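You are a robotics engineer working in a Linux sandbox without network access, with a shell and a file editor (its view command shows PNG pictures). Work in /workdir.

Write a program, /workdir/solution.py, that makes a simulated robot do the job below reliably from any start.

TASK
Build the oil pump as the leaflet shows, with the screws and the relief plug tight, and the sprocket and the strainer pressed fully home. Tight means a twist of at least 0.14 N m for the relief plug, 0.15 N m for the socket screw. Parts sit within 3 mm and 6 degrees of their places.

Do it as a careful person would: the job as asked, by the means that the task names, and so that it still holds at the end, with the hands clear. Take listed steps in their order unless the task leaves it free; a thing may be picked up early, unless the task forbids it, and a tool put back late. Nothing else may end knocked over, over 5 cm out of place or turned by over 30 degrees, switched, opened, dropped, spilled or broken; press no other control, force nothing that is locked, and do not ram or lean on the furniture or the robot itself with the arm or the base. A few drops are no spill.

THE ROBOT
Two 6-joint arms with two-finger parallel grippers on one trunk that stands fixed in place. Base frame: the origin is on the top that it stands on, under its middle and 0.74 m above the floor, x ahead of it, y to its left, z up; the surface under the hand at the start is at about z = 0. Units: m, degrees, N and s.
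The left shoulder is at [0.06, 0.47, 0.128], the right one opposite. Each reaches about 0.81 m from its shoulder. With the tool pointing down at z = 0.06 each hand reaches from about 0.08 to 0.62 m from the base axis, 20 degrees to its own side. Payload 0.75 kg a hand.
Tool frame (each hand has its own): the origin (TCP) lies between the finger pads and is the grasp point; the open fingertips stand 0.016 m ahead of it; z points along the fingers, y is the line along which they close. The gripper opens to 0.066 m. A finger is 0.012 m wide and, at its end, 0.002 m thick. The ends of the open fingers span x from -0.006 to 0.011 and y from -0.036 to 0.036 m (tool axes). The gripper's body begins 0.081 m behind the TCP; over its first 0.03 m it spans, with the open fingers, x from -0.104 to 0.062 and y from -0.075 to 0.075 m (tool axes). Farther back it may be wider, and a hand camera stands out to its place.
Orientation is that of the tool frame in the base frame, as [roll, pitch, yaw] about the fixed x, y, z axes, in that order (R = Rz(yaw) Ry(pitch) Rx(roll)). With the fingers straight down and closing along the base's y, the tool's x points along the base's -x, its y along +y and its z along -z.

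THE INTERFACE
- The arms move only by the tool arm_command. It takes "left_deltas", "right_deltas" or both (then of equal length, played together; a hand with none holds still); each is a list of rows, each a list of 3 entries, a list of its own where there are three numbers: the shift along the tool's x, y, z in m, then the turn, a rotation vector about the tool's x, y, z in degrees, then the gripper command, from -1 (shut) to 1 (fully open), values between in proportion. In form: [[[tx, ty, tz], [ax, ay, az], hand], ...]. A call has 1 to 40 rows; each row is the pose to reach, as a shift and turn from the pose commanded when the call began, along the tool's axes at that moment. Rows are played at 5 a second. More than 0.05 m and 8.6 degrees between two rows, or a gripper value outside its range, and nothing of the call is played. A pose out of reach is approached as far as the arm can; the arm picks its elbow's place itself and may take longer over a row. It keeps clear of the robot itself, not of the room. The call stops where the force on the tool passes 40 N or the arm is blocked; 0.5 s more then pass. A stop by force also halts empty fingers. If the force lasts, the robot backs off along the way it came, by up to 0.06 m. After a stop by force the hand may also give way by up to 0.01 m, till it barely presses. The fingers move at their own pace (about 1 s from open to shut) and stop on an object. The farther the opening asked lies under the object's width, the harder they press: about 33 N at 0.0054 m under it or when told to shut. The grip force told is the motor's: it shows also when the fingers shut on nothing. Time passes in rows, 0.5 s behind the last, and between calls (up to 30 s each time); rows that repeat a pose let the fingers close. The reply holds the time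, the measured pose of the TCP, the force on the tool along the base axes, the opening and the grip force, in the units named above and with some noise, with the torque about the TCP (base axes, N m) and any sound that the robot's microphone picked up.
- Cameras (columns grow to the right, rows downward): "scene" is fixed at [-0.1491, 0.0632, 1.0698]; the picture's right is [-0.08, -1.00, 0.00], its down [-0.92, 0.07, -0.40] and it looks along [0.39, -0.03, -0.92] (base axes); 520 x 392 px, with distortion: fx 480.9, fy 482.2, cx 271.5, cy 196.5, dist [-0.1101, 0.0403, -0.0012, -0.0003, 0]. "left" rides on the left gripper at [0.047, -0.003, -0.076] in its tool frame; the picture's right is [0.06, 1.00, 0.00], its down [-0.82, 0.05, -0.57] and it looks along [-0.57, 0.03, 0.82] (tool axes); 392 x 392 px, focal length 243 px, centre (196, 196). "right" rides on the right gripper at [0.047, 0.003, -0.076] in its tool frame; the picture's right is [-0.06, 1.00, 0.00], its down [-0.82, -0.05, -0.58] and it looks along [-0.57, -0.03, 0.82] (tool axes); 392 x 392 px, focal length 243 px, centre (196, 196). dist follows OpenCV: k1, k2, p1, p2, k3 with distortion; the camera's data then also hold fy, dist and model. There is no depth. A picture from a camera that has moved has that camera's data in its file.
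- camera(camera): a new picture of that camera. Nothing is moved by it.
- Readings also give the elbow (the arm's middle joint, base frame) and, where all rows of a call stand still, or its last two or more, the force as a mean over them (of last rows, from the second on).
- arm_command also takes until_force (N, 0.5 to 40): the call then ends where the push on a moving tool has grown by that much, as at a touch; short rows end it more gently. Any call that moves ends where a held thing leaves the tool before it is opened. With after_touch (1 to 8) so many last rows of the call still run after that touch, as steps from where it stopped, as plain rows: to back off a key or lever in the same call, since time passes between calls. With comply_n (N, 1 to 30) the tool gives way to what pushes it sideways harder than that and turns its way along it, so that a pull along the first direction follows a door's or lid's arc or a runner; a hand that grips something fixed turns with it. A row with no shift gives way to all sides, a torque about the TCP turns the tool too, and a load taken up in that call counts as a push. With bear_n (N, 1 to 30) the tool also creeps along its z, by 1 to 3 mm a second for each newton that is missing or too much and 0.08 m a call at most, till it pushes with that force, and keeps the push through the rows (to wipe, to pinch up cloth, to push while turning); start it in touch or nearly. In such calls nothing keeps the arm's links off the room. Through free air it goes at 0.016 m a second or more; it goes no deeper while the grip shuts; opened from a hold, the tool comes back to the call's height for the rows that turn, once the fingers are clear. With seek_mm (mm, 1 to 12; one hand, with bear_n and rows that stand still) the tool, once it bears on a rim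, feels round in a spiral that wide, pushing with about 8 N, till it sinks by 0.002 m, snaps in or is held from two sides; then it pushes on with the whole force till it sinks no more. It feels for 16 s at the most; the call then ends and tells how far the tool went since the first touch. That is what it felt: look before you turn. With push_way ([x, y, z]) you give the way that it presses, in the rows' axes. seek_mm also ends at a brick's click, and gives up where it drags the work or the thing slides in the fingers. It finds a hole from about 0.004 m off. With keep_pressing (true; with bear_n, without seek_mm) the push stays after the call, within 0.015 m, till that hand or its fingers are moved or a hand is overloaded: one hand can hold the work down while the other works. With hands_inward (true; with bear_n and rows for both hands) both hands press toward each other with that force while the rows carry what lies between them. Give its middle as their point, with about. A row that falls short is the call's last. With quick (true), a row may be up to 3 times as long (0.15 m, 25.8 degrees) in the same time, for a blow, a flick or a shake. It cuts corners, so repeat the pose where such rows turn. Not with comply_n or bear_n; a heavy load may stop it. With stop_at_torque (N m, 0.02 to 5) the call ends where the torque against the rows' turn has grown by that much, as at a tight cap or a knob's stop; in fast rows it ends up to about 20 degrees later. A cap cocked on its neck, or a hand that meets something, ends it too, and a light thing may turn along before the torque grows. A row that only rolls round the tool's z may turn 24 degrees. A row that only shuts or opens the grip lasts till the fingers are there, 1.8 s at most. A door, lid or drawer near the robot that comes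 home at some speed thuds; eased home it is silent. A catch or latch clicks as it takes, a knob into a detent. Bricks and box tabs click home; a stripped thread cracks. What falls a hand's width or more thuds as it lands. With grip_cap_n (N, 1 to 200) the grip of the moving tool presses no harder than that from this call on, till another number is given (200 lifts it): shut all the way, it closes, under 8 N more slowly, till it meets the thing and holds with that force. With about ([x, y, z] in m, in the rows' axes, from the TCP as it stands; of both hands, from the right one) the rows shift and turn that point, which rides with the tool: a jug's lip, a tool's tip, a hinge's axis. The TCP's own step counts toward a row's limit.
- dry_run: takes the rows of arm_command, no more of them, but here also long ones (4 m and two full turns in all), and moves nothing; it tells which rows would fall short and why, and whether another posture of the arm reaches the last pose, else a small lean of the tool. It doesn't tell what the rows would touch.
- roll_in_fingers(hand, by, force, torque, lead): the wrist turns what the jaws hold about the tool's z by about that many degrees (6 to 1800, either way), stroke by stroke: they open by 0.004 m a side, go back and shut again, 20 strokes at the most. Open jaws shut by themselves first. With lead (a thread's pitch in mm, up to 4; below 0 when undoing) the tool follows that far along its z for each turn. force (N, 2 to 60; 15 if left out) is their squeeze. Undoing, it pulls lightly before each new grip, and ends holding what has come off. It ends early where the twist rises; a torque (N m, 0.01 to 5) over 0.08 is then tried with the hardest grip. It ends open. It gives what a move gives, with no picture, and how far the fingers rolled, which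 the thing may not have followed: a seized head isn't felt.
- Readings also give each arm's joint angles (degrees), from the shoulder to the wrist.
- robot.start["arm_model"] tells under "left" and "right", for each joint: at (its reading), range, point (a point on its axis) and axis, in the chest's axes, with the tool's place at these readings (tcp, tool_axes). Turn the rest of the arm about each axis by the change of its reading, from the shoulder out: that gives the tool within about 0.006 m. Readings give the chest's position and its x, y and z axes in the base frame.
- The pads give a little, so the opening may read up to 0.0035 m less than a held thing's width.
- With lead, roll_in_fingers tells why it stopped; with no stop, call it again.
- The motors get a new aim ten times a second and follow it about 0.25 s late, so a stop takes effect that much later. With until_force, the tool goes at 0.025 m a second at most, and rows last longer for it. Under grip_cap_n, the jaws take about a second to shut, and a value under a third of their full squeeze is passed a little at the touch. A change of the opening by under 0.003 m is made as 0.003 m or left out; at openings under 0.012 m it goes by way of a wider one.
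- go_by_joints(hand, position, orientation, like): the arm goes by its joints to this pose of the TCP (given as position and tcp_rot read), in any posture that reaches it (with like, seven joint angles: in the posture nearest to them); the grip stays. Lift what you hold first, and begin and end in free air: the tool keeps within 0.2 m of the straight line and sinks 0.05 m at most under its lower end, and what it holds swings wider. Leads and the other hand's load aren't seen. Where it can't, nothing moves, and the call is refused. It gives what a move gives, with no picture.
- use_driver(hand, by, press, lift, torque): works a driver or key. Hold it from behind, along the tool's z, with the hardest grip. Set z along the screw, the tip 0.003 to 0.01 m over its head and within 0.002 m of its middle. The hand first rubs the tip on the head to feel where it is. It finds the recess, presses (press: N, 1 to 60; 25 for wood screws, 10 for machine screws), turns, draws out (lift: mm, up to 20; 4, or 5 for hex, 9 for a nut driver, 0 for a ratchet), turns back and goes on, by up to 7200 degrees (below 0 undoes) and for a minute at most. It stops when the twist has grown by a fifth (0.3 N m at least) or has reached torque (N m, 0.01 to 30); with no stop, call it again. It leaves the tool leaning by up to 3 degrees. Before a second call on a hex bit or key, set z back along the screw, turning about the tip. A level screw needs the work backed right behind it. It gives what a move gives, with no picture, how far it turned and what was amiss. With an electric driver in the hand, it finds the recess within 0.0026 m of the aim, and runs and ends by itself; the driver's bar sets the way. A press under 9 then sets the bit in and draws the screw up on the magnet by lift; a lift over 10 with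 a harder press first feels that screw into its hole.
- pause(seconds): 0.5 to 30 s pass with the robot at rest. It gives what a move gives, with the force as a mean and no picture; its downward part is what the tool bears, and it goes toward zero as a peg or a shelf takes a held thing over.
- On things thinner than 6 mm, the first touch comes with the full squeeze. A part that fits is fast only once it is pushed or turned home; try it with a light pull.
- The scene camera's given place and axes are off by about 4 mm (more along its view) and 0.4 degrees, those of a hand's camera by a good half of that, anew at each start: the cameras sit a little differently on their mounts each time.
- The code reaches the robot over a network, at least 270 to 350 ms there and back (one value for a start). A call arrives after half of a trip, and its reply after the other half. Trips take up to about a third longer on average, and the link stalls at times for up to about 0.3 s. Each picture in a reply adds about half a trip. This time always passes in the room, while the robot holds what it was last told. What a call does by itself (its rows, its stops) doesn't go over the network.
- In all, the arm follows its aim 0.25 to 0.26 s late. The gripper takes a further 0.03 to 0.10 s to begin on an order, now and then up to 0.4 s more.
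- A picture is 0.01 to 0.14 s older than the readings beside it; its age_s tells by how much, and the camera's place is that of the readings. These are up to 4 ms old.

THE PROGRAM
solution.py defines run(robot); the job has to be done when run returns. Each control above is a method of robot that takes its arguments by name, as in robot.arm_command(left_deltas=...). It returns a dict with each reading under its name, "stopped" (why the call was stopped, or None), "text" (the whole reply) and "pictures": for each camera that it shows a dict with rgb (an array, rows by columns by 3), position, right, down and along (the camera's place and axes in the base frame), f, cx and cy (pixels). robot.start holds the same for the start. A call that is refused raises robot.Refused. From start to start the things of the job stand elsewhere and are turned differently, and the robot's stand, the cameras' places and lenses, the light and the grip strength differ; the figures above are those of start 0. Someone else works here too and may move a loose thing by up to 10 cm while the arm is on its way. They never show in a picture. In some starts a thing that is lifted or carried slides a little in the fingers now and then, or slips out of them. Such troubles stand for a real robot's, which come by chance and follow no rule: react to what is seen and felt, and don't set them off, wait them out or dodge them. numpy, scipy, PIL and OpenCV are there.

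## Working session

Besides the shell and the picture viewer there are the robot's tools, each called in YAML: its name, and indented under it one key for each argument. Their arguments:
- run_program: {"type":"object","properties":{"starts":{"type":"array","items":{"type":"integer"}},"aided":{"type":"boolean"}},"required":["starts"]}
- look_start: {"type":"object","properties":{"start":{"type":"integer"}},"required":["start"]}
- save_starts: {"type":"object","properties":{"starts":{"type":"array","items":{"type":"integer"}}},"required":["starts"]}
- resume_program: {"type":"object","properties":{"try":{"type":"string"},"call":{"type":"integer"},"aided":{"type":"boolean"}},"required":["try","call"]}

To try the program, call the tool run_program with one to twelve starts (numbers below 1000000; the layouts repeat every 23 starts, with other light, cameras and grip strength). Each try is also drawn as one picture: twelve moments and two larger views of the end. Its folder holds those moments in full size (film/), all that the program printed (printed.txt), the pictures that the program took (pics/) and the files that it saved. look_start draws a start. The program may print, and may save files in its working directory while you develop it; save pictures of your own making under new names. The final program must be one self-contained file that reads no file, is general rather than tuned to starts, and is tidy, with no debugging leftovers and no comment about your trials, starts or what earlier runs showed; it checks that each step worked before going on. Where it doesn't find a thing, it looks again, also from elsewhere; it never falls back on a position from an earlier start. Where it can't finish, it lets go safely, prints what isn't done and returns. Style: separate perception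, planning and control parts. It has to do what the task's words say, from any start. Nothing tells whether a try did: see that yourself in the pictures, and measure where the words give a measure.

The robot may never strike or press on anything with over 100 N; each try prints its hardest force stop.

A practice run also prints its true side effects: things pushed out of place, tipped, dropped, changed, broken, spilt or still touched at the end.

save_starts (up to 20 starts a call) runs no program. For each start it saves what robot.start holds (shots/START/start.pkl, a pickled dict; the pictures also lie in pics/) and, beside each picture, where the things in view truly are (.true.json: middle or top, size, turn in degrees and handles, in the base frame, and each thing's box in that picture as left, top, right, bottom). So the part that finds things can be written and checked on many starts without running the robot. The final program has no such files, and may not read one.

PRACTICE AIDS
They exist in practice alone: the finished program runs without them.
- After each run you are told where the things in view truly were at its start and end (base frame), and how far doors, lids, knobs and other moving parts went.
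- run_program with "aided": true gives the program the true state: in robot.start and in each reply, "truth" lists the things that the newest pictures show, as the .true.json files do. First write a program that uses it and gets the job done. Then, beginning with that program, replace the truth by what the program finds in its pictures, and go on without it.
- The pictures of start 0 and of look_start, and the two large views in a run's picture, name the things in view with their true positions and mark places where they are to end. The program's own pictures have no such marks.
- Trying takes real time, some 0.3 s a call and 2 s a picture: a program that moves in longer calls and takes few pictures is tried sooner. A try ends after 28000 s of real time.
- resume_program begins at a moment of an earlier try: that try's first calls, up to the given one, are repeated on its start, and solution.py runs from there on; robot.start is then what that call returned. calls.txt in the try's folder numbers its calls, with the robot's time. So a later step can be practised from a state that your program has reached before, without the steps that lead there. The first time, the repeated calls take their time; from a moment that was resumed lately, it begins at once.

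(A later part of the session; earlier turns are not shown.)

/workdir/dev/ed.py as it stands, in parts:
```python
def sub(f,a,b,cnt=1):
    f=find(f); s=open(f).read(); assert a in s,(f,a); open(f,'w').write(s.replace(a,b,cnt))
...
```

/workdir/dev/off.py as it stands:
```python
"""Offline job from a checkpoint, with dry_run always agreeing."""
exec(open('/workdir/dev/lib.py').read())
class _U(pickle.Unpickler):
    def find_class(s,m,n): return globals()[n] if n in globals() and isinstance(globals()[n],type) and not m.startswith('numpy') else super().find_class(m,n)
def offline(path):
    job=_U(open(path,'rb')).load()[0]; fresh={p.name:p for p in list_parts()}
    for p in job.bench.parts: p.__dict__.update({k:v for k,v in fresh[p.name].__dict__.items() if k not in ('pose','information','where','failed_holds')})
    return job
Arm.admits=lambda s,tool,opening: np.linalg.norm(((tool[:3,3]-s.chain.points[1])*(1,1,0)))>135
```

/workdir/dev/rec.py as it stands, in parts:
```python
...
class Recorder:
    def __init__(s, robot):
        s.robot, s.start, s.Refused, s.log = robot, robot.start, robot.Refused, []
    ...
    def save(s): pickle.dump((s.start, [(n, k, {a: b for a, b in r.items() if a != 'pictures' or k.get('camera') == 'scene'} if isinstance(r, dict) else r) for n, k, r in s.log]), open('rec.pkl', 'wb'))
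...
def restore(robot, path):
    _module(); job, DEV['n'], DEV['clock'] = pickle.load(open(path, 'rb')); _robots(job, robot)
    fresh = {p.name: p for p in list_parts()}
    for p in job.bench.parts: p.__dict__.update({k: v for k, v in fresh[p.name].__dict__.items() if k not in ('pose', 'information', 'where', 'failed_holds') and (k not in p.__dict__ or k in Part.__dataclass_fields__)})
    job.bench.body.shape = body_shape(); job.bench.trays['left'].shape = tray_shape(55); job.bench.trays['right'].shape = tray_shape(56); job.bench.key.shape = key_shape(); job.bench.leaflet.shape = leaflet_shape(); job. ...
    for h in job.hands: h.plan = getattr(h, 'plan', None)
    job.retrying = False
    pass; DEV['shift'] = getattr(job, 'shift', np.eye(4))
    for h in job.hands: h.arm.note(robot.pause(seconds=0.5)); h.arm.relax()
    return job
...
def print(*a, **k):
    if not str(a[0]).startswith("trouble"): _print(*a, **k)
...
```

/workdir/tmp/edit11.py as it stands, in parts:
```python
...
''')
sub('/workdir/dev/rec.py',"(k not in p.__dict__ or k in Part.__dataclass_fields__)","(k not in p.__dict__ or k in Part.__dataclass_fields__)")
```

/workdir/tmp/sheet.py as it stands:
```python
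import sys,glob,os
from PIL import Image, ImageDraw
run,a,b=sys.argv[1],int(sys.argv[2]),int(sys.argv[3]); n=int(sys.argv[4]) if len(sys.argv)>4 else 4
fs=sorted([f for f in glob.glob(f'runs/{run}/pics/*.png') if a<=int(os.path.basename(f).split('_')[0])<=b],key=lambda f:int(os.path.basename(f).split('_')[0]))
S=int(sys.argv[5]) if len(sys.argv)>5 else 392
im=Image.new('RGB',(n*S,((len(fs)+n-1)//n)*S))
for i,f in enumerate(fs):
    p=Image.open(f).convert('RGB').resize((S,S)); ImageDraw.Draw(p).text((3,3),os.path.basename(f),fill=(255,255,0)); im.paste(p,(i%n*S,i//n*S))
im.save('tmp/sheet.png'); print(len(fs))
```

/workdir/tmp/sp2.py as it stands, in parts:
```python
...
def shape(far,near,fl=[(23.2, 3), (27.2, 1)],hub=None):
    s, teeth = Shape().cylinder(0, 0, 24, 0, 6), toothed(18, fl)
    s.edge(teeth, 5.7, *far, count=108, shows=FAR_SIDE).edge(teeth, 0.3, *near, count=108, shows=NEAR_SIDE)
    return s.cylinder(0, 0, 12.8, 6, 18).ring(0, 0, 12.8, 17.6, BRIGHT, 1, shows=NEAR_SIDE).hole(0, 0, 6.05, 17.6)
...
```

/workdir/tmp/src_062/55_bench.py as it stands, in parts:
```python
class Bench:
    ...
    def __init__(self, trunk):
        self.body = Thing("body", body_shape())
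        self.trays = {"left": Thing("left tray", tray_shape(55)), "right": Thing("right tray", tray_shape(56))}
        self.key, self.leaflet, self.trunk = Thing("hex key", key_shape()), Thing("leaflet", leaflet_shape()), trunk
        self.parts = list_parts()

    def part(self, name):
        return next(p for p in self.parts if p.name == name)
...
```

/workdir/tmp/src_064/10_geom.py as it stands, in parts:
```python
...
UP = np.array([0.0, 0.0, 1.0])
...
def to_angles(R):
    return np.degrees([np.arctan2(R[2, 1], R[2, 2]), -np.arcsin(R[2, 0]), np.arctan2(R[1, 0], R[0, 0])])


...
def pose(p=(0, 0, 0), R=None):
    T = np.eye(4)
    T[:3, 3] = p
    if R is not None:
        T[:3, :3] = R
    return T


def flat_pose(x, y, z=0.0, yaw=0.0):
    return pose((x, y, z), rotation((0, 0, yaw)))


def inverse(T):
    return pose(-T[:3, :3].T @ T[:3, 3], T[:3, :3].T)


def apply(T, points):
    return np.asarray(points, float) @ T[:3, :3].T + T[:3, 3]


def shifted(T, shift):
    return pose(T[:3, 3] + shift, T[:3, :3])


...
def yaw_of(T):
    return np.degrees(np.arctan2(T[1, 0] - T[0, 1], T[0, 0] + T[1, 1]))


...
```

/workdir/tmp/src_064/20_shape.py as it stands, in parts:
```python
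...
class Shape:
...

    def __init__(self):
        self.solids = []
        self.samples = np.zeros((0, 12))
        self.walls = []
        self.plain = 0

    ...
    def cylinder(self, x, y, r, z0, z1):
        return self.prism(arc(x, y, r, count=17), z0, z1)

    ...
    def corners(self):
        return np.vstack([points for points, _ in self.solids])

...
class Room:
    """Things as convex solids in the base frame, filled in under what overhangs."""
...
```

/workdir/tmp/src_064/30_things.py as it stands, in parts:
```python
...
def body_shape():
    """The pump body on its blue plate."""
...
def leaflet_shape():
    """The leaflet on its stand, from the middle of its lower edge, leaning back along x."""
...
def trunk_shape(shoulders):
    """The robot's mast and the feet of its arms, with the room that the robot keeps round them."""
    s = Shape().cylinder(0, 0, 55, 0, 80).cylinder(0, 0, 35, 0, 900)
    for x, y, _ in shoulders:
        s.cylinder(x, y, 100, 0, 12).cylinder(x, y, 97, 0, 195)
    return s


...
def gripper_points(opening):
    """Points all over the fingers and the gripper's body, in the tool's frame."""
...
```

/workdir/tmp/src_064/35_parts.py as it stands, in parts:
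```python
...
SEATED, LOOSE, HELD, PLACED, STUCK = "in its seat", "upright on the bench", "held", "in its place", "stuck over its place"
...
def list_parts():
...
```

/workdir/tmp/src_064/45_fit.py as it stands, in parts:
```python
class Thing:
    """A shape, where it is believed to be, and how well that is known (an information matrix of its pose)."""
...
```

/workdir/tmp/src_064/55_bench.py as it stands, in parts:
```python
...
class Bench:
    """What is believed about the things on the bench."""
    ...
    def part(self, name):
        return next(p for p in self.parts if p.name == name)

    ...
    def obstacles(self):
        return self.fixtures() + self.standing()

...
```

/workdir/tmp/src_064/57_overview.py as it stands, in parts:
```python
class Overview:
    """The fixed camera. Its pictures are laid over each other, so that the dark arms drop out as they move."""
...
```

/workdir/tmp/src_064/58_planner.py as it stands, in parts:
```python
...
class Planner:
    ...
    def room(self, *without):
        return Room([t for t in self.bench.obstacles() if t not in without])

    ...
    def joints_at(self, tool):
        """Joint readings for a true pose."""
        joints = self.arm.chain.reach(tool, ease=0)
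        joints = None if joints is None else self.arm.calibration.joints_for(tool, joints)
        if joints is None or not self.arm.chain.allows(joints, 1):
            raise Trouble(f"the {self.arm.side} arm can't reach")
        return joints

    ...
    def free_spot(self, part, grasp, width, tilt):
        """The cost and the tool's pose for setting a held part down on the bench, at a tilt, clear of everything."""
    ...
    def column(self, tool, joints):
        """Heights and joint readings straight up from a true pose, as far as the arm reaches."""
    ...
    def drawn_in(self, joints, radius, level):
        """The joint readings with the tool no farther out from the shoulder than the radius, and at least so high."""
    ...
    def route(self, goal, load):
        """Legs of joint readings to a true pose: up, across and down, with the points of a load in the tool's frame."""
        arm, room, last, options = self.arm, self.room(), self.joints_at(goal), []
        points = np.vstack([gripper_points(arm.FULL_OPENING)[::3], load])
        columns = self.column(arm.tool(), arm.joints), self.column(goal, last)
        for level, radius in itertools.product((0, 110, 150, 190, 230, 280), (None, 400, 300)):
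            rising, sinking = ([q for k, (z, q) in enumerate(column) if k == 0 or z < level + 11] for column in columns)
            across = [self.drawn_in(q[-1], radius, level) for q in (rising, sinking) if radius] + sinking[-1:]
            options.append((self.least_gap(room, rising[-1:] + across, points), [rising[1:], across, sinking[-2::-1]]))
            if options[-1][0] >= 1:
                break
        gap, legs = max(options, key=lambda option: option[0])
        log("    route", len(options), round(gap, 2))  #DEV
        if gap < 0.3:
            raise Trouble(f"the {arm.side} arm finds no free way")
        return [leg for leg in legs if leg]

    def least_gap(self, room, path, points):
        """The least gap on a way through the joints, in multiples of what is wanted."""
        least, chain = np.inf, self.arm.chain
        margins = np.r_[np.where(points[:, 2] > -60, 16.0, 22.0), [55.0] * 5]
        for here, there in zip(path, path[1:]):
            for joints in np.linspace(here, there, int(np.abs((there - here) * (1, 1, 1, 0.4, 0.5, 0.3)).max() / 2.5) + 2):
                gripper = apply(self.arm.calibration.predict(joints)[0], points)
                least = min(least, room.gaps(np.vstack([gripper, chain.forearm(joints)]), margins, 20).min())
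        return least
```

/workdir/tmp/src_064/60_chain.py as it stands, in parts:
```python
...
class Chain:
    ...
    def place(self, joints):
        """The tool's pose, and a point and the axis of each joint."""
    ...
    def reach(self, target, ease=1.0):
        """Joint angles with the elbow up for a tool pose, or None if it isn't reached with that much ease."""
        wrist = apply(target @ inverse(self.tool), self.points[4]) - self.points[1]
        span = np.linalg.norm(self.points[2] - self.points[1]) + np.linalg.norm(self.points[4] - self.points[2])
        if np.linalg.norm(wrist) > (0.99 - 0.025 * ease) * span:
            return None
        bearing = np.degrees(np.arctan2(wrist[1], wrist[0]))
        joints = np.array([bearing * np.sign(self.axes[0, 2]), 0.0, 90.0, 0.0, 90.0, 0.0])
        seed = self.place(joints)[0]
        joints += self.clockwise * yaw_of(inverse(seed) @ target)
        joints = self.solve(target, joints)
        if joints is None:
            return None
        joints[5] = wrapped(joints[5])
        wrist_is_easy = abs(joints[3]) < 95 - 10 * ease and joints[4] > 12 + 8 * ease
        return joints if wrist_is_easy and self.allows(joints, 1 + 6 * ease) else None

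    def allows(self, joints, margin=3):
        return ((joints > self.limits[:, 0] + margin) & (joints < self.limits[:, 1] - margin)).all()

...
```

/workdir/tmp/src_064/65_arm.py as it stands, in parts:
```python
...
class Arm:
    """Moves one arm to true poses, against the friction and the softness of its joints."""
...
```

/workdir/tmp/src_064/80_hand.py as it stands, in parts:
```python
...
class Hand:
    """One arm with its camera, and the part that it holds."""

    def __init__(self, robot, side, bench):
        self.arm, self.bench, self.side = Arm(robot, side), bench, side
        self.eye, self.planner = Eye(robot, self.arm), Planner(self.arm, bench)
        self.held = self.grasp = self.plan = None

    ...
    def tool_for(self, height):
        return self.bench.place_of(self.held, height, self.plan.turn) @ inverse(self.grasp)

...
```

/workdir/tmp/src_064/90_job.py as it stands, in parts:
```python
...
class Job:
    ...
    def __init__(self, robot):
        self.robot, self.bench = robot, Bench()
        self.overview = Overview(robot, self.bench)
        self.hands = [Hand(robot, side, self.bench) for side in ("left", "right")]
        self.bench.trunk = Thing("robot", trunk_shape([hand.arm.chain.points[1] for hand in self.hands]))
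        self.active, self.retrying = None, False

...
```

```bash
cd /workdir; cat dev/ed.py; grep -n "trunk" src/*.py; sed -n 100,128p src/30_things.py; grep -n "def spot" -A32 src/45_fit.py; grep -n "def likely_poses" -A32 src/45_fit.py; grep -n "def in_sight" -A14 src/45_fit.py
```

```text
def sub(f,a,b,cnt=1):
    f=find(f); s=open(f).read(); assert a in s,(f,a); open(f,'w').write(s.replace(a,b,cnt))
def block(f,a,b,new):
    f=find(f); s=open(f).read(); i=s.index(a); j=s.index(b,i+1) if b else len(s); open(f,'w').write(s[:i]+new+s[j:])
def find(f):
    import glob
    return f if '/' in f else glob.glob(f'/workdir/src/*{f}*.py')[0]
src/30_things.py:130:def trunk_shape(shoulders):
src/55_bench.py:11:        self.parts, self.trunk = list_parts(), None
src/55_bench.py:43:        return [self.body, *self.trays.values(), self.key, self.leaflet, self.trunk]
src/56_search.py:143:        self.blockers = [t for t in bench.obstacles() if t not in (part, bench.trunk)]
src/56_search.py:145:        room = Room(self.blockers + [bench.trunk])
src/90_job.py:12:        self.bench.trunk = Thing("robot", trunk_shape([hand.arm.chain.points[1] for hand in self.hands]))

def seal_shape():
    return Shape().cylinder(0, 0, 12, 0, 9).ring(0, 0, 12.3, 6.5, RED, 1, 30).ring(0, 0, 5.9, 6.5, RED, -1)


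def sprocket_shape():
    s, teeth = Shape().cylinder(0, 0, 24, 0, 6), toothed(18, [(23.3, 3.1), (25.6, 2.1), (27.4, 0.9)])
    s.edge(teeth, 5.7, ANY, 0, count=108, shows=FAR_SIDE).edge(teeth, 0.3, ANY, 0, count=108, shows=NEAR_SIDE)
    return s.cylinder(0, 0, 12.8, 6, 18).ring(0, 0, 12.8, 17.6, BRIGHT, 1, shows=NEAR_SIDE).hole(0, 0, 6.05, 17.6)


def strainer_shape():
    s = Shape().turned((7, 0), (8, 1), (8, 58)).turned((11, 14), (11, 16)).turned((8, 56), (25, 68), (25, 80))
    s.wall(0, 0, 7.9, 22, 54, ANY, 0).ring(0, 0, 11, 15.6, BRIGHT, 1)
    return s.ring(0, 0, 25.1, 80, BRIGHT, 1, 48).ring(0, 0, 25, 67.8, ANY, 0, 48)


def key_shape():
    return Shape().cylinder(0, 0, 5, 0, 106).prism(rectangle(9, 40), 104, 125)


def leaflet_shape():
    """The leaflet on its stand, from the middle of its lower edge, leaning back along x."""
    s = Shape().hull([(x, y, z) for x, z in ((0, 0), (147, 266), (195, 0)) for y in (-210, 210)])
    for side in (1, -1):
        s.line((0, 210 * side, 0), (147, 210 * side, 266), (0, side, 0), BRIGHT, 1, 40)
    s.line((0, -210, 0), (0, 210, 0), (-1, 0, 0), BRIGHT, 1, 60)
    return s.line((147, -210, 266), (147, 210, 266), unit(np.array([147, 0, 266])), BRIGHT, 1, 40)

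216:def spot(view, camera, shape, area, span, blockers=(), count=5):
217-    """Where a shape may stand on the bench: (share of its edges found, pose) for the likeliest places, best first.
218-
219-    The area is its lowest and its highest x and y; the shape is tried in turns over the span, around zero.
220-    """
221-    radius = np.linalg.norm(shape.corners()[:, :2], axis=1).max()
222-    pixel = np.linalg.norm(camera[:3, 3] - (*np.mean(area, axis=0), 0)) / view.focal[0]
223-    grain = max(1.3 * pixel, 1.5, 0.65 * np.sqrt(radius))
224-    places, step = grid_over(area, grain), np.degrees(1.8 * grain / radius)
225-    places = places[in_sight(view, camera, places, blockers)]
226-    turns = (np.arange(int(span / step) + 1) + 0.5) * span / (int(span / step) + 1) - span / 2
227-    rests, found = [flat_pose(0, 0, 0, turn) for turn in turns], []
228-    for start in likely_poses([(view, camera)], shape, places, rests, grain, count) if len(places) else []:
229-        thing = Thing("sought", shape, start, (grain, grain, 0.2, 0.1, 0.1, step))
230-        fit = Fit(view, camera, [thing], None, [thing], blockers).run((max(3, 1.5 * grain / pixel), 3, 2, 2))
231-        found.append((fit.count() / max(fit.expected["sought"], 0.35 * len(shape.samples)), fit.pose_of(thing)))
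232-    return sorted(found, key=lambda item: -item[0])
233-
234-
195:def likely_poses(shots, shape, places, rests, grain, count):
196-    """Of all the rests at all the places, the poses in which the shape's edges show best in the views together."""
197-    scores = np.zeros((len(rests), len(places)))
198-    for view, camera in shots:
199-        back, distance = inverse(camera), np.linalg.norm(camera[:3, 3] - places.mean(0))
200-        evidence = Evidence(view, max(0.8, 0.55 * grain * view.focal[0] / distance))
201-        tiles = np.unique((places - places.min(0)) // (0.5 * min(distance, 600)), axis=0, return_inverse=True)[1].ravel()
202-        for tile, (k, rest) in itertools.product(range(tiles.max() + 1), enumerate(rests)):
203-            eye = apply(inverse(shifted(rest, places[tiles == tile].mean(0))), camera[:3, 3])
204-            edges = shape.edges_from(eye)
205-            edges = edges[((eye - edges[:, :3]) * edges[:, 6:9]).sum(1) * edges[:, 11] <= 0]
206-            edges = some_of(edges[~shape.hides(eye, edges[:, :3] + 0.7 * edges[:, 6:9] + 0.5 * UP)], 56)
207-            edges = edges_in(pose(R=back[:3, :3]) @ rest, edges)
208-            points = apply(back, places[tiles == tile])[:, None] + edges[:, :3]
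209-            scores[k, tiles == tile] += evidence.score(edges, points, edges[:, 3:6], edges[:, 6:9])
210-    best = np.argsort(-scores.ravel())[:5000]
211-    rest, place = np.divmod(best, len(places))
212-    chosen = best_apart(np.c_[places[place, :2] / grain, rest], scores.ravel()[best], 2.5, count)
213-    return [shifted(rests[rest[i]], places[place[i]]) for i in chosen]
214-
215-
216-def spot(view, camera, shape, area, span, blockers=(), count=5):
217-    """Where a shape may stand on the bench: (share of its edges found, pose) for the likeliest places, best first.
218-
219-    The area is its lowest and its highest x and y; the shape is tried in turns over the span, around zero.
220-    """
221-    radius = np.linalg.norm(shape.corners()[:, :2], axis=1).max()
222-    pixel = np.linalg.norm(camera[:3, 3] - (*np.mean(area, axis=0), 0)) / view.focal[0]
223-    grain = max(1.3 * pixel, 1.5, 0.65 * np.sqrt(radius))
224-    places, step = grid_over(area, grain), np.degrees(1.8 * grain / radius)
225-    places = places[in_sight(view, camera, places, blockers)]
226-    turns = (np.arange(int(span / step) + 1) + 0.5) * span / (int(span / step) + 1) - span / 2
227-    rests, found = [flat_pose(0, 0, 0, turn) for turn in turns], []
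185:def in_sight(view, camera, places, blockers):
186-    near_free = cv2.dilate(view.free, np.ones((41, 41)))
187-    pixels = view.project(apply(inverse(camera), places)).clip(0, (view.width - 1, view.height - 1))
188-    seen = near_free[tuple(np.int32(pixels).T[::-1])] > 0
189-    for thing in blockers:
190-        back = inverse(thing.pose)
191-        seen[seen] = ~thing.shape.hides(apply(back, camera[:3, 3]), apply(back, places[seen] + UP))
192-    return seen
193-
194-
195-def likely_poses(shots, shape, places, rests, grain, count):
196-    """Of all the rests at all the places, the poses in which the shape's edges show best in the views together."""
197-    scores = np.zeros((len(rests), len(places)))
198-    for view, camera in shots:
199-        back, distance = inverse(camera), np.linalg.norm(camera[:3, 3] - places.mean(0))
```

```bash
cd /workdir; python - <<'E'
from PIL import Image
a=Image.open('runs/065_start142/pics/169_left.png').resize((784,784)); b=Image.open('runs/065_start142/pics/176_left.png').resize((784,784))
im=Image.new('RGB',(1568,784)); im.paste(a,(0,0)); im.paste(b,(784,0)); im.save('tmp/a.png')
E
cat runs/065_start142/pics/169_left.json
```

```text
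{"position": [0.2242, 0.4125, 0.2101], "right": [0.1877, 0.9812, 0.0446], "down": [0.9821, -0.1882, 0.0098], "along": [0.018, 0.042, -0.999], "f": 242.7, "cx": 196.0, "cy": 196.0, "age_s": 0.045}
```

View /workdir/tmp/a.png

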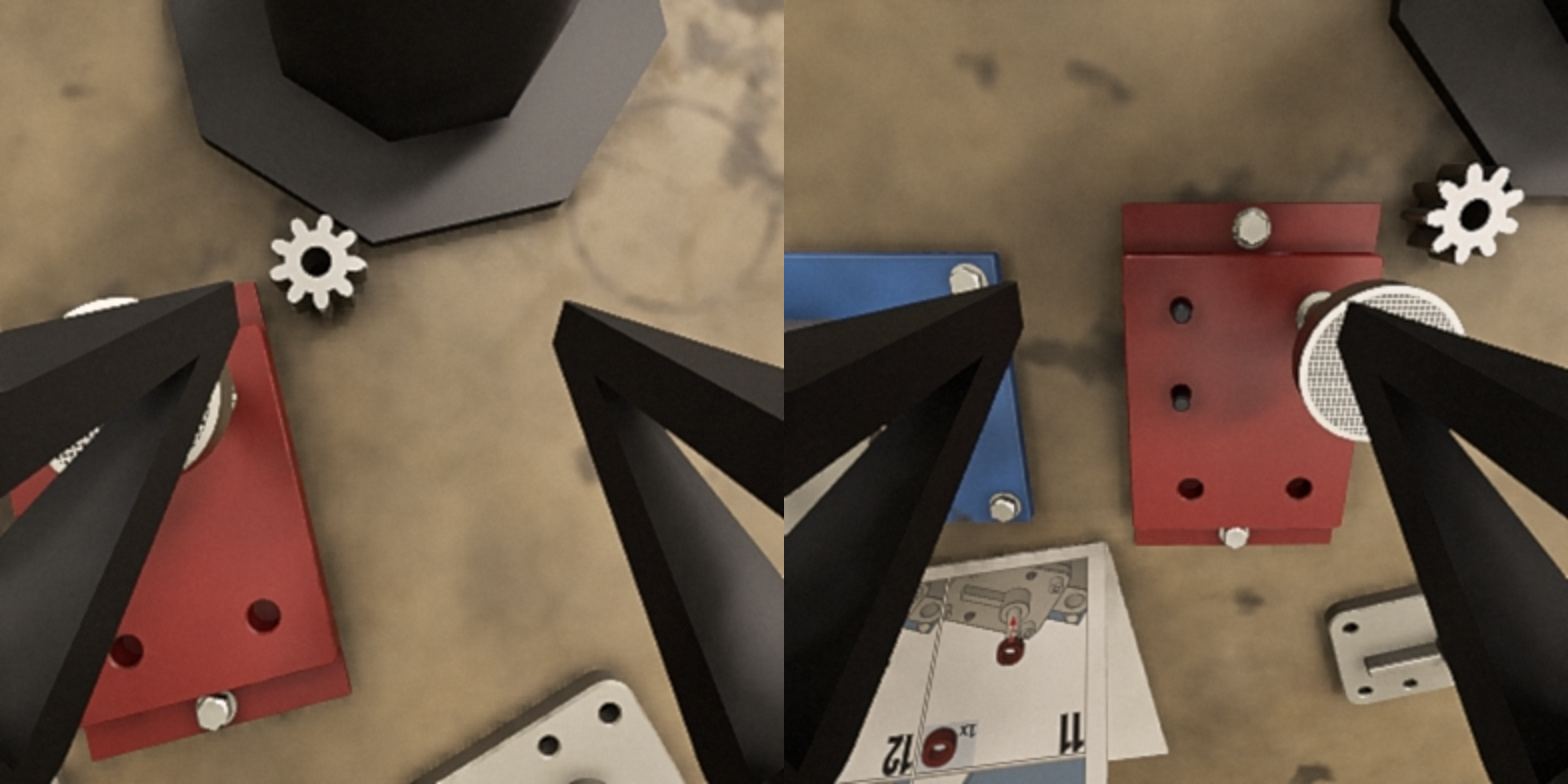

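```bash
cd /workdir; grep -l "no free way" runs/06*/log.txt; ls runs/052_start51/*.pkl | tail -8; for r in runs/064_start123 runs/062_start100 runs/062_start126 runs/052_start51; do echo $r; grep -n -B6 -A3 "no free way" $r/log.txt | cut -c1-220 | head -30; done
```

```text
runs/062_start100/log.txt
runs/062_start126/log.txt
runs/064_start123/log.txt
runs/052_start51/cp_21.pkl
runs/052_start51/cp_22.pkl
runs/052_start51/cp_23.pkl
runs/052_start51/cp_24.pkl
runs/052_start51/hunts.pkl
runs/052_start51/log.pkl
runs/052_start51/lu.pkl
runs/052_start51/rec.pkl
runs/064_start123
590- 942   1937   look#159 (1.0, 30) [ 0.04  0.   -0.32 -0.   -0.02  0.  ] 
591- 942   1937       shaft seal 1.0 30 [ 0.11  0.36  0.03  0.    0.   -0.  ] z 0.02 true-believed [0.6  0.7  0.44] yaw -68.0 (0.0) tilt 0 z [0.0, 0.009]
592- 942   1937     line_up 0 [-0.3   1.65  0.    0.04  0.05 -0.12]
593- 945   1943     line_up 2 [ 0.06 -0.13  0.   -0.02 -0.12 -0.08]
594- 946   1944   gripped shaft seal 22.8 moved [ 0.1  -0.07  0.13 -0.01  0.03  0.1 ]
595- 949   1950     route 18 -0.61
596: 949   1950 TROUBLE the right arm finds no free way ['fit', 'insert', 'travel', 'route']
597- 955   1958 DROP shaft seal 0.27 hand [  11. -244.   81.] true-believed [  2.15  -0.96 -76.48] yaw -66.0 (1.1) tilt 0 z [0.0, 0.009] body [205.  45.]
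598- 955   1958 TROUBLE the right arm was stopped: forced drop ['back_off', 'follow', 'play']
599- 958   1966     route 1 5.55
--
610- 968   1988   look#164 None [0. 0. 0. 0. 0. 0.] 
611- 970   1991   look#165 None [0. 0. 0. 0. 0. 0.] 
612- 970   1991     line_up 0 [0.17 1.57 0.   0.07 0.13 0.01]
613- 971   1994     line_up 0 [ 0.35 -0.26  0.    0.06  0.04 -0.17]
614- 972   1995   gripped shaft seal 22.8 moved [-0.04 -0.22  0.09  0.1   0.02  0.01]
615- 975   2001     route 18 -0.62
616: 975   2001 TROUBLE the right arm finds no free way ['fit', 'insert', 'travel', 'route']
617- 977   2007     route 4 1.62
618- 979   2013   look#166 (0.97, 59) [-0.4   0.21 -0.23  0.01  0.04  0.1 ] true-believed [ 0.41  0.68 -0.02] yaw -155.0 (-89.8) tilt 0 z [0.026, 0.035]
619- 981   2018     line_up 1 [-0.36  0.51  0.   -0.29  0.23  0.62]
runs/062_start100
513- 858   1679   look#132 (0.71, 122) [-0.42  0.06 -0.56  0.05 -0.03  0.02] 
514- 858   1679       sprocket 0.71 77 [ 0.26  0.02  0.02 -0.01 -0.   -0.1 ] z 0.06 true-believed [ 1.3   1.66 -0.13] yaw -73.0 (7.5) tilt 0 z [0.0, 0.018]
515- 859   1681     line_up 1 [ 0.24  0.05  0.   -0.1   0.02  0.04]
516- 860   1683     line_up 0 [ 0.09  0.12  0.    0.04 -0.11 -0.11]
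517- 861   1685   gripped sprocket 25.4 moved [-0.02 -0.03 -0.    0.09  0.02 -0.01]
518- 864   1691     route 18 -0.23
519: 864   1691 TROUBLE the right arm finds no free way ['fit', 'insert', 'travel', 'route']
520- 866   1697     route 18 -0.23
521: 866   1697 TROUBLE the right arm finds no free way ['fit', 'insert', 'travel', 'route']
522- 868   1701     route 4 1.35
523- 870   1707   look#133 (0.74, 51) [-1.03 -0.02 -0.43  0.01  0.12  0.15] true-believed [1.09 0.89 0.26] yaw -156.0 (-75.2) tilt 0 z [0.024, 0.043]
524- 872   1711     line_up 1 [-0.28  0.31  0.   -0.23 -0.04  0.72]
runs/062_start126
513- 884   1661   look#126 (0.94, 151) [ 0.05 -0.16 -0.06 -0.02 -0.05 -0.04] 
514- 884   1661       shaft seal 1.0 30 [-0.1  -0.05 -0.06 -0.   -0.   -0.  ] z -0.11 true-believed [0.25 0.96 1.04] yaw -120.0 (-0.4) tilt 0 z [0.0, 0.009]
515- 884   1661     line_up 0 [ 0.09 -0.25  0.   -0.02  0.17  0.11]
516- 886   1665     line_up 1 [ 0.18 -0.69  0.   -0.01  0.05  0.18]
517- 887   1667   gripped shaft seal 22.7 moved [-0.12 -0.11  0.08  0.03 -0.01 -0.  ]
518- 890   1673     route 18 -0.95
519: 890   1673 TROUBLE the right arm finds no free way ['fit', 'insert', 'travel', 'route']
520- 892   1678     route 18 -0.95
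521: 892   1678 TROUBLE the right arm finds no free way ['fit', 'insert', 'travel', 'route']
522- 894   1683     route 4 1.1
523- 897   1692   look#127 (0.74, 45) [-1.02  0.37 -0.37  0.03  0.13  0.38] true-believed [0.69 1.33 0.41] yaw 61.0 (-179.6) tilt 0 z [0.027, 0.036]
524- 899   1697     line_up 1 [ 0.04  0.92  0.    0.08 -0.03 -0.17]
runs/052_start51
566- 916   1931   look#149 (1.0, 30) [-0.03  0.    0.3   0.    0.02  0.01] 
567- 916   1931       shaft seal 1.0 30 [-0.08 -0.03 -0.02  0.    0.   -0.  ] z -0.04 true-believed [ 0.69 -0.08  0.4 ] yaw -128.0 (-0.3) tilt 0 z [0.0, 0.009]
568- 916   1931     line_up 0 [-1.01  1.73  0.   -0.03 -0.2   0.08]
569- 918   1936     line_up 1 [-0.45  0.1   0.    0.32 -0.4   0.22]
570- 919   1937   gripped shaft seal 22.8 moved [ 0.05  0.07  0.11 -0.01  0.01 -0.  ]
571- 922   1943     route 18 -1.38
572: 922   1943 nodrop travel the right arm finds no free way
573- 925   1949 DROP shaft seal 0.55 [   9.67 -164.92   47.22]
574- 925   1949 TROUBLE the shaft seal has slipped out of the fingers ['fit', 'fetch', 'pick', 'close_on', 'dev_lifted', 'check_hold']
575- 928   1955     route 1 1.59
```

```bash
cd /workdir; cat dev/lib.py | head -30; grep CHECKPOINT runs/062_start126/log.txt runs/052_start51/log.txt runs/062_start100/log.txt | grep -i "screw 4\|seal"; cat src/62_calibration.py src/67_eye.py
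```

```text
import sys, pickle, glob, time, json, os; sys.path.insert(0,'/workdir/dev')
from mont import *
log=lambda *a:0
for f in sorted(glob.glob('/workdir/src/*.py')): exec(compile(open(f).read(),f,'exec'))
np.set_printoptions(precision=2,suppress=True,linewidth=190)
from scipy.spatial.transform import Rotation as Rot
def told_tool(r,side): return pose(np.array(r[side+'_position'])*1000,Rot.from_euler('xyz',r[side+'_tcp_rot'],degrees=True).as_matrix())
def overlay(view,camera,things,blockers=(),scale=2,mask=True):
    im=cv2.resize(view.rgb.clip(0,255).astype(np.uint8),None,fx=scale,fy=scale,interpolation=cv2.INTER_CUBIC)
    if mask:
        cs,_=cv2.findContours(cv2.resize(view.free,None,fx=scale,fy=scale,interpolation=0),cv2.RETR_LIST,cv2.CHAIN_APPROX_SIMPLE); cv2.drawContours(im,cs,-1,(0,200,255),1)
    for t,e in zip(things,visible_edges(view,camera,things,blockers)):
        if not len(e): continue
        px,nr=view.place_edges(e,inverse(camera)@t.pose); off,c=view.find_edges(e,px,nr,2)
        for p,g in zip(px,(c>7)&(np.abs(off)<0.8)):
            cv2.circle(im,tuple(int(v) for v in ((p+0.5)*scale-0.5)*16),14,(0,255,0) if g else (255,0,255),-1,cv2.LINE_AA,4)
    return im
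runs/062_start126/log.txt: 598   1053 CHECKPOINT 17 fit the screw 4 call 598
runs/062_start126/log.txt: 878   1645 CHECKPOINT 21 tighten the screw 4 call 878
runs/062_start126/log.txt: 994   1909 CHECKPOINT 22 fit the shaft seal call 994
runs/052_start51/log.txt: 626   1314 CHECKPOINT 17 fit the screw 4 call 626
runs/052_start51/log.txt: 911   1916 CHECKPOINT 21 tighten the screw 4 call 911
runs/052_start51/log.txt:1005   2143 CHECKPOINT 22 fit the shaft seal call 1005
runs/062_start100/log.txt: 525    982 CHECKPOINT 17 fit the screw 4 call 525
runs/062_start100/log.txt: 801   1570 CHECKPOINT 21 tighten the screw 4 call 801
runs/062_start100/log.txt: 848   1664 CHECKPOINT 22 fit the shaft seal call 848
class Calibration:
    """A Kalman filter on how the tool's true pose differs from the one that the motors tell.

    Its states are joint offsets, gear errors, sag under the arm's weight, the places of the arm's foot and of
    the tool, link lengths, and last a local rest that fades as the hand moves away from its latest fix.
    """

    SPREAD = np.r_[[1.2] * 3, [3.0] * 3, [0.3] * 6, [0.12] * 2, 9, 9, 3, 0.5, 0.5, 1.2, [0.7] * 3, [0.15] * 3, [1.3] * 3]
    LOCAL = np.array([0.6, 0.6, 0.6, 0.15, 0.15, 0.15])
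    PICTURE = np.array([0.1, 0.1, 0.1, 0.04, 0.04, 0.04])

    def __init__(self, chain):
        self.chain = chain
        self.states = np.zeros(len(self.SPREAD) + 6)
        self.covariance = np.diag(np.r_[self.SPREAD, self.LOCAL] ** 2)
        self.last_fix = np.eye(4)

    def linearised(self, joints):
        """The tool's pose with the joint offsets alone, each state's effect on it, and the local rest's share."""
        joints = joints + self.states[:6]
        tool, points, axes = self.chain.place(joints)
        J = self.chain.jacobian(joints)
        links = np.c_[[unit(points[2] - points[1]), unit(points[4] - points[2]), axes[1]], np.zeros((3, 3))].T
        effects = np.c_[J, J * np.radians(joints), (J * self.chain.gravity_loads(joints))[:, 1:3],
                        lever(tool[:3, 3] - points[0]), np.kron(np.eye(2), tool[:3, :3]), links, np.eye(6)]
        away = difference(tool, self.last_fix) / np.repeat([120.0, 60.0], 3)
        return tool, effects, np.exp(-0.5 * away @ away)

    def faded(self, share):
        keep = np.r_[np.ones(len(self.SPREAD)), [share] * 6]
        fresh = np.r_[np.zeros(len(self.SPREAD)), self.LOCAL ** 2 * (1.01 - share ** 2)]
        return self.states * keep, self.covariance * np.outer(keep, keep) + np.diag(fresh)

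    def predict(self, joints):
        """The true pose of the tool at these joint readings, and its covariance."""
        tool, effects, share = self.linearised(joints)
        states, covariance = self.faded(share)
        return nudged(tool, effects[:, 6:] @ states[6:]), effects @ covariance @ effects.T + np.diag(self.PICTURE ** 2)

    def learn(self, joints, seen, seen_covariance):
        """Takes in a pose that a picture has refined from the predicted one."""
        expected, expected_covariance = self.predict(joints)
        self.last_fix, effects, share = self.linearised(joints)
        states, covariance = self.faded(share)
        gain = covariance @ effects.T @ np.linalg.inv(expected_covariance)
        self.states = states + gain @ difference(seen, expected)
        self.covariance = covariance - gain @ (expected_covariance - seen_covariance) @ gain.T

    def expect_change(self):
        """Loosens the local rest, as after a change of load."""
        self.covariance[-6:, -6:] += np.diag(self.LOCAL ** 2)

    def joints_for(self, target, near):
        """The joint readings at which the tool is truly at the target, or None if it is out of reach."""
        joints = self.chain.solve(target, near)
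        for _ in range(3):
            if joints is None:
                return None
            miss = difference(target, self.predict(joints)[0])
            joints = self.chain.solve(nudged(self.chain.place(joints)[0], miss), joints)
        return joints


class Eye:
    """The camera of one hand: finds its own place on the hand, the hand's place in the room, and things."""

    def __init__(self, robot, arm):
        self.robot, self.arm = robot, arm
        self.told_mount = inverse(arm.read) @ View(robot.start["pictures"][arm.side]).told_pose
        self.mount, self.mount_information = self.told_mount, information_of([2.5] * 3 + [0.25] * 3)

    def shoot(self):
        """A new picture, with the fingers masked."""
        view = View(self.robot.camera(camera=self.arm.side)["pictures"][self.arm.side])
        view.free = 1 - view.silhouette(fingers_shape(self.arm.opening), inverse(self.mount), 3)
        return view

    def camera(self):
        """The camera's believed pose and the covariance of that."""
        tool, covariance = self.arm.calibration.predict(self.arm.joints)
        to_camera = lever(tool[:3, :3] @ self.mount[:3, 3])
        return tool @ self.mount, to_camera @ covariance @ to_camera.T

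    def learn_mount(self, opening):
        """Finds the camera's place from the outline of the empty fingers; tells whether that showed well."""
        self.arm.grip(opening)
        view = self.shoot()
        view.free[:] = 1
        fingers = Thing("fingers", finger_edges(self.arm.opening))
        starts = (shifted(self.mount, shift) for shift in itertools.product((0, -4, 4), repeat=3))
        fits = (Fit(view, self.mount, [fingers], self.mount_information).run((16, 10, 6, 4, 3, 2, 2), T) for T in starts)
        fit = max(fits, key=Fit.count)
        if fit.share() > 0.7:
            self.mount, self.mount_information = fit.camera, np.linalg.inv(fit.covariance[:6, :6])
        return fit.share() > 0.7

    def fix(self, view, things, moving=(), blockers=()):
        """Refines the camera's pose on things whose place is known; gives the fit, or None if they don't show."""
        camera, covariance = self.camera()
        spread = np.sqrt(np.diag(covariance))
        doubt = spread[3:].max() + spread[:3].max() / 3
        starts = [camera] + (likely_turns(view, camera, things, min(3 * doubt, 8), 3) if doubt > 1 else [])
        reaches = (9, 6, 4, 3, 2, 2) if doubt > 0.4 else (5, 3, 2, 2)
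        fits = [Fit(view, camera, things, np.linalg.inv(covariance), moving, blockers).run(reaches, c) for c in starts]
        fit = max(fits, key=Fit.count)
        if fit.share() < 0.45 or fit.count() < 30:
            return None
        tool = fit.camera @ inverse(self.mount)
        to_tool = lever(tool[:3, 3] - fit.camera[:3, 3])
        self.arm.calibration.learn(self.arm.joints, tool, to_tool @ fit.covariance[-7:-1, -7:-1] @ to_tool.T)
        return fit
```

```bash
cd /workdir; cat > tmp/rt.py <<'E'
exec(open('/workdir/dev/off.py').read())
for cp,name in (('062_start126/cp_21','shaft seal'),('052_start51/cp_21','shaft seal'),('062_start100/cp_22','sprocket')):
    job=offline(f'runs/{cp}.pkl'); b=job.bench; part=b.part(name); part.sweep=None
    b.body.shape=body_shape(); b.leaflet.shape=leaflet_shape()
    print(cp,name,None if part.pose is None else part.pose[:3,3],'body',b.body.pose[:3,3],'leaflet',b.leaflet.pose[:3,3],yaw_of(b.leaflet.pose))
    if part.pose is None: part.pose=flat_pose(8,-170)
    plan,hand=job.plan(part); pl,arm=hand.planner,hand.arm
    tool=shifted(part.pose@plan.hold,UP*41); arm.joints=pl.joints_at(tool)
    hand.held,hand.plan,hand.grasp,part.where=part,plan,inverse(plan.hold),HELD
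    goal=hand.tool_for(part.mouths[0]+25)
    print(' start',arm.joints,to_angles(tool[:3,:3]),'goal',pl.joints_at(goal),to_angles(goal[:3,:3]))
    load=apply(hand.grasp,part.shape.corners()[::3]); points=np.vstack([gripper_points(66)[::3],load])
    cols=pl.column(arm.tool(),arm.joints),pl.column(goal,pl.joints_at(goal)); print(' tops',cols[0][-1][0],cols[1][-1][0])
    for level,radius in itertools.product((0,190,280),(None,400,300,220)):
        rising,sinking=([q for k,(z,q) in enumerate(c) if k==0 or z<level+11] for c in cols)
        across=[pl.drawn_in(q[-1],radius,level) for q in (rising,sinking) if radius]+sinking[-1:]
        print('  ',level,radius,{t.name:round(g,2) for t in b.obstacles() if (g:=pl.least_gap(Room([t]),rising[-1:]+across,points))<1})
E
python tmp/rt.py 2>&1 | tail -50
```

```text
062_start126/cp_21 shaft seal [  96.1  -203.93   -0.  ] body [196.25  46.19  -0.21] leaflet [358.89  46.88  -0.07] -15.685968735669714
 start [ 93.06  -5.36 132.48 -20.2   54.61 -82.54] [-180.   -14.    -0.1] goal [  81.32   41.91   42.47  -17.07   93.21 -105.89] [179.86 -13.97   0.29]
 tops 279.02217049784434 170.78184838652996
   0 None {'robot': np.float64(-1.5)}
   0 400 {'robot': np.float64(-0.96)}
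   0 300 {'robot': np.float64(-1.21)}
   0 220 {'robot': np.float64(-1.47)}
   190 None {'robot': np.float64(-1.48)}
   190 400 {'robot': np.float64(-0.97)}
   190 300 {'robot': np.float64(-1.22)}
   190 220 {'robot': np.float64(-1.45)}
   280 None {'robot': np.float64(-1.51)}
   280 400 {'robot': np.float64(-0.92)}
   280 300 {'robot': np.float64(-1.2)}
   280 220 {'robot': np.float64(-1.31)}
052_start51/cp_21 shaft seal [   9.38 -166.36    0.  ] body [206.01  48.69   0.02] leaflet [345.54 107.87   0.03] 8.297958421426724
 start [106.59   8.85 113.71 -11.6   68.77 -24.41] [180.   -14.   -45.19] goal [ 82.08  42.    42.02 -18.38  92.72 -98.32] [-179.99  -14.04    0.11]
 tops 279.02891545298695 171.04788143423124
   0 None {'robot': np.float64(-1.46)}
   0 400 {'robot': np.float64(-0.59)}
   0 300 {'robot': np.float64(-0.89)}
   0 220 {'robot': np.float64(-1.24)}
   190 None {'robot': np.float64(-1.46)}
   190 400 {'robot': np.float64(-0.61)}
   190 300 {'robot': np.float64(-0.9)}
   190 220 {'robot': np.float64(-1.28)}
   280 None {'robot': np.float64(-1.45)}
   280 400 {'robot': np.float64(-0.6)}
   280 300 {'robot': np.float64(-0.9)}
   280 220 {'robot': np.float64(-1.24)}
062_start100/cp_22 sprocket [  71.78 -326.86    0.  ] body [208.53  44.3   -0.05] leaflet [327.22  54.84   0.02] 7.265512433888902
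 start [ 95.67 -21.89 146.75  -4.7   69.06 -23.39] [180.   -13.99 -54.89] goal [ 79.11  40.37  44.16 -11.52  94.18 -99.81] [179.98 -14.05   0.3 ]
 tops 284.5250558675143 198.46597091032766
   0 None {'robot': np.float64(-1.51)}
   0 400 {'robot': np.float64(-0.25)}
   0 300 {'robot': np.float64(-0.41)}
   0 220 {'robot': np.float64(-0.63)}
   190 None {'robot': np.float64(-1.49)}
   190 400 {'robot': np.float64(-0.25)}
   190 300 {'robot': np.float64(-0.43)}
   190 220 {'robot': np.float64(-0.67)}
   280 None {'robot': np.float64(-1.54)}
   280 400 {'robot': np.float64(-0.23)}
   280 300 {'robot': np.float64(-0.41)}
   280 220 {'robot': np.float64(-0.63)}
```

```bash
cd /workdir; cat > tmp/rt2.py <<'E'
exec(open('/workdir/dev/off.py').read())
job=offline('runs/052_start51/cp_21.pkl'); b=job.bench; part=b.part('shaft seal'); part.sweep=None
b.body.shape=body_shape(); b.leaflet.shape=leaflet_shape()
plan,hand=job.plan(part); pl,arm=hand.planner,hand.arm
hand.held,hand.plan,hand.grasp,part.where=part,plan,inverse(plan.hold),HELD
load=apply(hand.grasp,part.shape.corners()[::3]); points=np.vstack([gripper_points(66)[::3],load])
for z in (41,130,186):
    tool=shifted(part.pose@plan.hold,UP*z); arm.joints=pl.joints_at(tool)
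    cost,t=pl.free_spot(part,hand.grasp,plan.width,0); print(z,'spot',t[:3,3],to_angles(t[:3,:3]),arm.joints,pl.joints_at(t))
    print({x.name:round(g,2) for x in b.obstacles() if (g:=pl.least_gap(Room([x]),[arm.joints]*2,points))<1.5},{x.name:round(g,2) for x in b.obstacles() if (g:=pl.least_gap(Room([x]),[pl.joints_at(shifted(t,UP*100))]*2,points))<1.5})
    t0=time.time()
    try: pl.route(shifted(t,UP*25),load); print('ok')
    except Trouble as e: print(e)
    print(time.time()-t0)
E
python tmp/rt2.py 2>&1 | tail -50; tail -25 runs/065_start143/calls.txt; python tmp/sheet.py 065_start143 800 900 3
```

```text
41 spot [  63.77 -120.1    18.02] [180. -14. 180.] [106.59   8.85 113.71 -11.6   68.77 -24.41] [ 83.87  13.63 116.67  13.33  52.11  73.25]
{'body': np.float64(1.31), 'left tray': np.float64(1.31), 'right tray': np.float64(1.31), 'hex key': np.float64(1.31), 'leaflet': np.float64(1.31), 'robot': np.float64(1.31), 'idler pin': np.float64(1.31), 'drive gear': np.float64(1.31), 'idler gear': np.float64(1.31), 'dowel 1': np.float64(1.31), 'dowel 2': np.float64(1.31), 'relief piston': np.float64(1.31), 'relief spring': np.float64(1.31), 'relief plug': np.float64(1.31), 'cover': np.float64(1.31), 'screw 1': np.float64(1.31), 'screw 2': np.float64(1.31), 'screw 3': np.float64(1.31), 'screw 4': np.float64(1.31), 'sprocket': np.float64(1.31), 'strainer': np.float64(1.31)} {}
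the right arm finds no free way
0.3578205108642578
130 spot [  63.77 -120.1    18.02] [180. -14. 180.] [106.45   1.78 104.27 -11.2   85.18 -26.47] [ 83.87  13.63 116.67  13.33  52.11  73.25]
{} {}
the right arm finds no free way
0.33669543266296387
186 spot [  63.77 -120.1    18.02] [180. -14. 180.] [106.37  -0.27  95.86 -11.24  95.58 -27.73] [ 83.87  13.63 116.67  13.33  52.11  73.25]
{} {}
the right arm finds no free way
0.3346426486968994
812 1615.1 s arm_command
813 1615.4 s camera
814 1617.7 s arm_command
815 1619.3 s arm_command
816 1620.3 s go_by_joints
817 1622.7 s arm_command
818 1625.1 s arm_command
819 1626.7 s go_by_joints
820 1630.7 s arm_command
821 1632.3 s go_by_joints
822 1635.1 s arm_command
823 1636.8 s go_by_joints
824 1638.6 s go_by_joints
825 1640.3 s go_by_joints
826 1642.0 s go_by_joints
827 1643.8 s go_by_joints
828 1645.6 s go_by_joints
829 1647.4 s go_by_joints
830 1648.5 s go_by_joints
831 1650.3 s go_by_joints
832 1652.1 s go_by_joints
833 1653.8 s go_by_joints
834 1655.6 s go_by_joints
835 1657.3 s go_by_joints
836 1659.1 s go_by_joints
3
```

```bash
cd /workdir; python - <<'E'
exec(open('dev/ed.py').read())
sub('30_things','''def trunk_shape(shoulders):
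    """The robot's mast and the feet of its arms, with the room that the robot keeps round them."""''','''def trunk_shape(shoulders, girth):
    """The robot's mast, and the feet of its arms with this radius over their plates."""''')
sub('30_things','s.cylinder(x, y, 100, 0, 12).cylinder(x, y, 97, 0, 195)','s.cylinder(x, y, 97, 0, 12).cylinder(x, y, girth, 0, 195)')
sub('55_bench','''        self.parts, self.trunk = list_parts(), None
''','''        self.parts = list_parts()
        self.trunk, self.room_of_trunk = (Thing("robot", trunk_shape(shoulders, girth)) for girth in (62, 97))
''')
sub('55_bench','def __init__(self):\n        self.body','def __init__(self, shoulders):\n        self.body')
sub('90_job','''        self.robot, self.bench = robot, Bench()
        self.overview = Overview(robot, self.bench)
        self.hands = [Hand(robot, side, self.bench) for side in ("left", "right")]
        self.bench.trunk = Thing("robot", trunk_shape([hand.arm.chain.points[1] for hand in self.hands]))
''','''        arms = [Arm(robot, side) for side in ("left", "right")]
        self.robot, self.bench = robot, Bench([arm.chain.points[1] for arm in arms])
        self.overview = Overview(robot, self.bench)
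        self.hands = [Hand(robot, arm, self.bench) for arm in arms]
''')
sub('80_hand','''    def __init__(self, robot, side, bench):
        self.arm, self.bench, self.side = Arm(robot, side), bench, side
''','''    def __init__(self, robot, arm, bench):
        self.arm, self.bench, self.side = arm, bench, arm.side
''')
sub('58_planner','return Room([t for t in self.bench.obstacles() if t not in without])','return Room([t for t in self.bench.obstacles() if t not in without] + [self.bench.room_of_trunk])')
sub('56_search','''        self.blockers = [t for t in bench.obstacles() if t not in (part, bench.trunk)]
''','''        self.blockers = [t for t in bench.obstacles() if t is not part]
''')
sub('56_search','room = Room(self.blockers + [bench.trunk])','room = Room(self.blockers)')
sub('58_planner','''            if options[-1][0] >= 1:
                break
        gap, legs = max(options, key=lambda option: option[0])
''','''            if options[-1][0] >= 1:
                break
        if max(gap for gap, _ in options) < 0.7:
            gap, across = self.detour(room, np.array(rising[-1:] + across), points)
            options.append((gap, [rising[1:], across, sinking[-2::-1]]))
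        gap, legs = max(options, key=lambda option: option[0])
''')
sub('58_planner','''    def least_gap(self''','''    def detour(self, room, path, points):
        """Shifts the inner stations of a way by trial till it keeps clear; gives its least gap and its stations."""
        chain, chance, gap = self.arm.chain, np.random.default_rng(0), self.least_gap(room, path, points)
        for _ in range(300):
            trial = path.copy()
            trial[1:-1] += chance.normal(size=trial[1:-1].shape) * (9, 5, 8, 6, 6, 35)
            if gap < 1 and all(chain.is_easy(q) and q[2] > 28 and chain.place(q)[0][2, 2] < -0.8 for q in trial[1:-1]):
                gap, path = max((gap, path), (self.least_gap(room, trial, points), trial), key=lambda way: way[0])
        return gap, list(path[1:])

    def least_gap(self''')
sub('60_chain','''        wrist_is_easy = abs(joints[3]) < 95 - 10 * ease and joints[4] > 12 + 8 * ease
        return joints if wrist_is_easy and self.allows(joints, 1 + 6 * ease) else None
''','''        return joints if self.is_easy(joints, ease) else None

    def is_easy(self, joints, ease=1.0):
        return abs(joints[3]) < 95 - 10 * ease and joints[4] > 12 + 8 * ease and self.allows(joints, 1 + 6 * ease)
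''')
sub('/workdir/dev/off.py',"    return job","    sh=[h.arm.chain.points[1] for h in job.hands]; nb=Bench(sh); job.bench.trunk,job.bench.room_of_trunk=nb.trunk,nb.room_of_trunk\n    return job")
sub('/workdir/dev/rec.py',"job.bench.trunk.shape.plain = 0","nb = Bench([h.arm.chain.points[1] for h in job.hands]); job.bench.trunk, job.bench.room_of_trunk = nb.trunk, nb.room_of_trunk")
E
cat >> tmp/rt.py <<'E'
    t0=time.time(); log=print; legs=pl.route(goal,load); print(time.time()-t0, np.array(legs[1])); log=lambda *a:0
E
python tmp/rt.py 2>&1 | grep -v "^   \(0\|190\|280\) "; python tmp/rt2.py | cut -c1-150
```

```text
062_start126/cp_21 shaft seal [  96.1  -203.93   -0.  ] body [196.25  46.19  -0.21] leaflet [358.89  46.88  -0.07] -15.685968735669714
 start [ 93.06  -5.36 132.48 -20.2   54.61 -82.54] [-180.   -14.    -0.1] goal [  81.32   41.91   42.47  -17.07   93.21 -105.89] [179.86 -13.97   0.29]
 tops 279.02217049784434 170.78184838652996
    route 19 0.96
6.418333530426025 [[ 115.46  -14.31  100.6   -31.16   92.19  -45.72]
 [  61.6    -4.35  100.08  -12.67   78.8  -157.54]
 [  81.32   43.24   35.8   -17.2    98.41 -107.19]]
052_start51/cp_21 shaft seal [   9.38 -166.36    0.  ] body [206.01  48.69   0.02] leaflet [345.54 107.87   0.03] 8.297958421426724
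 start [106.59   8.85 113.71 -11.6   68.77 -24.41] [180.   -14.   -45.19] goal [ 82.08  42.    42.02 -18.38  92.72 -98.32] [-179.99  -14.04    0.11]
 tops 279.02891545298695 171.04788143423124
    route 19 1.3
0.7352886199951172 [[ 130.99    3.3    82.51  -24.31  106.56    1.67]
 [  67.11  -11.83   98.11  -11.19   89.63 -103.5 ]
 [  82.07   43.27   35.46  -18.51   97.88  -99.6 ]]
062_start100/cp_22 sprocket [  71.78 -326.86    0.  ] body [208.53  44.3   -0.05] leaflet [327.22  54.84   0.02] 7.265512433888902
 start [ 95.67 -21.89 146.75  -4.7   69.06 -23.39] [180.   -13.99 -54.89] goal [ 79.11  40.37  44.16 -11.52  94.18 -99.81] [179.98 -14.05   0.3 ]
 tops 284.5250558675143 198.46597091032766
    route 19 1.34
0.8397197723388672 [[ 120.27  -24.01  106.19  -17.53  112.58    1.69]
 [  61.92  -10.63   95.68   -4.25   91.48 -108.17]
 [  79.13   44.24   28.49  -11.97  105.64 -102.76]]
41 spot [  63.77 -120.1    18.02] [180. -14. 180.] [106.59   8.85 113.71 -11.6   68.77 -24.41] [ 83.87  13.63 116.67  13.33  52.11  73.25]
{'body': np.float64(1.31), 'left tray': np.float64(1.31), 'right tray': np.float64(1.31), 'hex key': np.float64(1.31), 'leaflet': np.float64(1.31), 'r
ok
0.5604681968688965
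130 spot [  63.77 -120.1    18.02] [180. -14. 180.] [106.45   1.78 104.27 -11.2   85.18 -26.47] [ 83.87  13.63 116.67  13.33  52.11  73.25]
{} {}
ok
0.5454461574554443
186 spot [  63.77 -120.1    18.02] [180. -14. 180.] [106.37  -0.27  95.86 -11.24  95.58 -27.73] [ 83.87  13.63 116.67  13.33  52.11  73.25]
{} {}
ok
0.539254903793335
```

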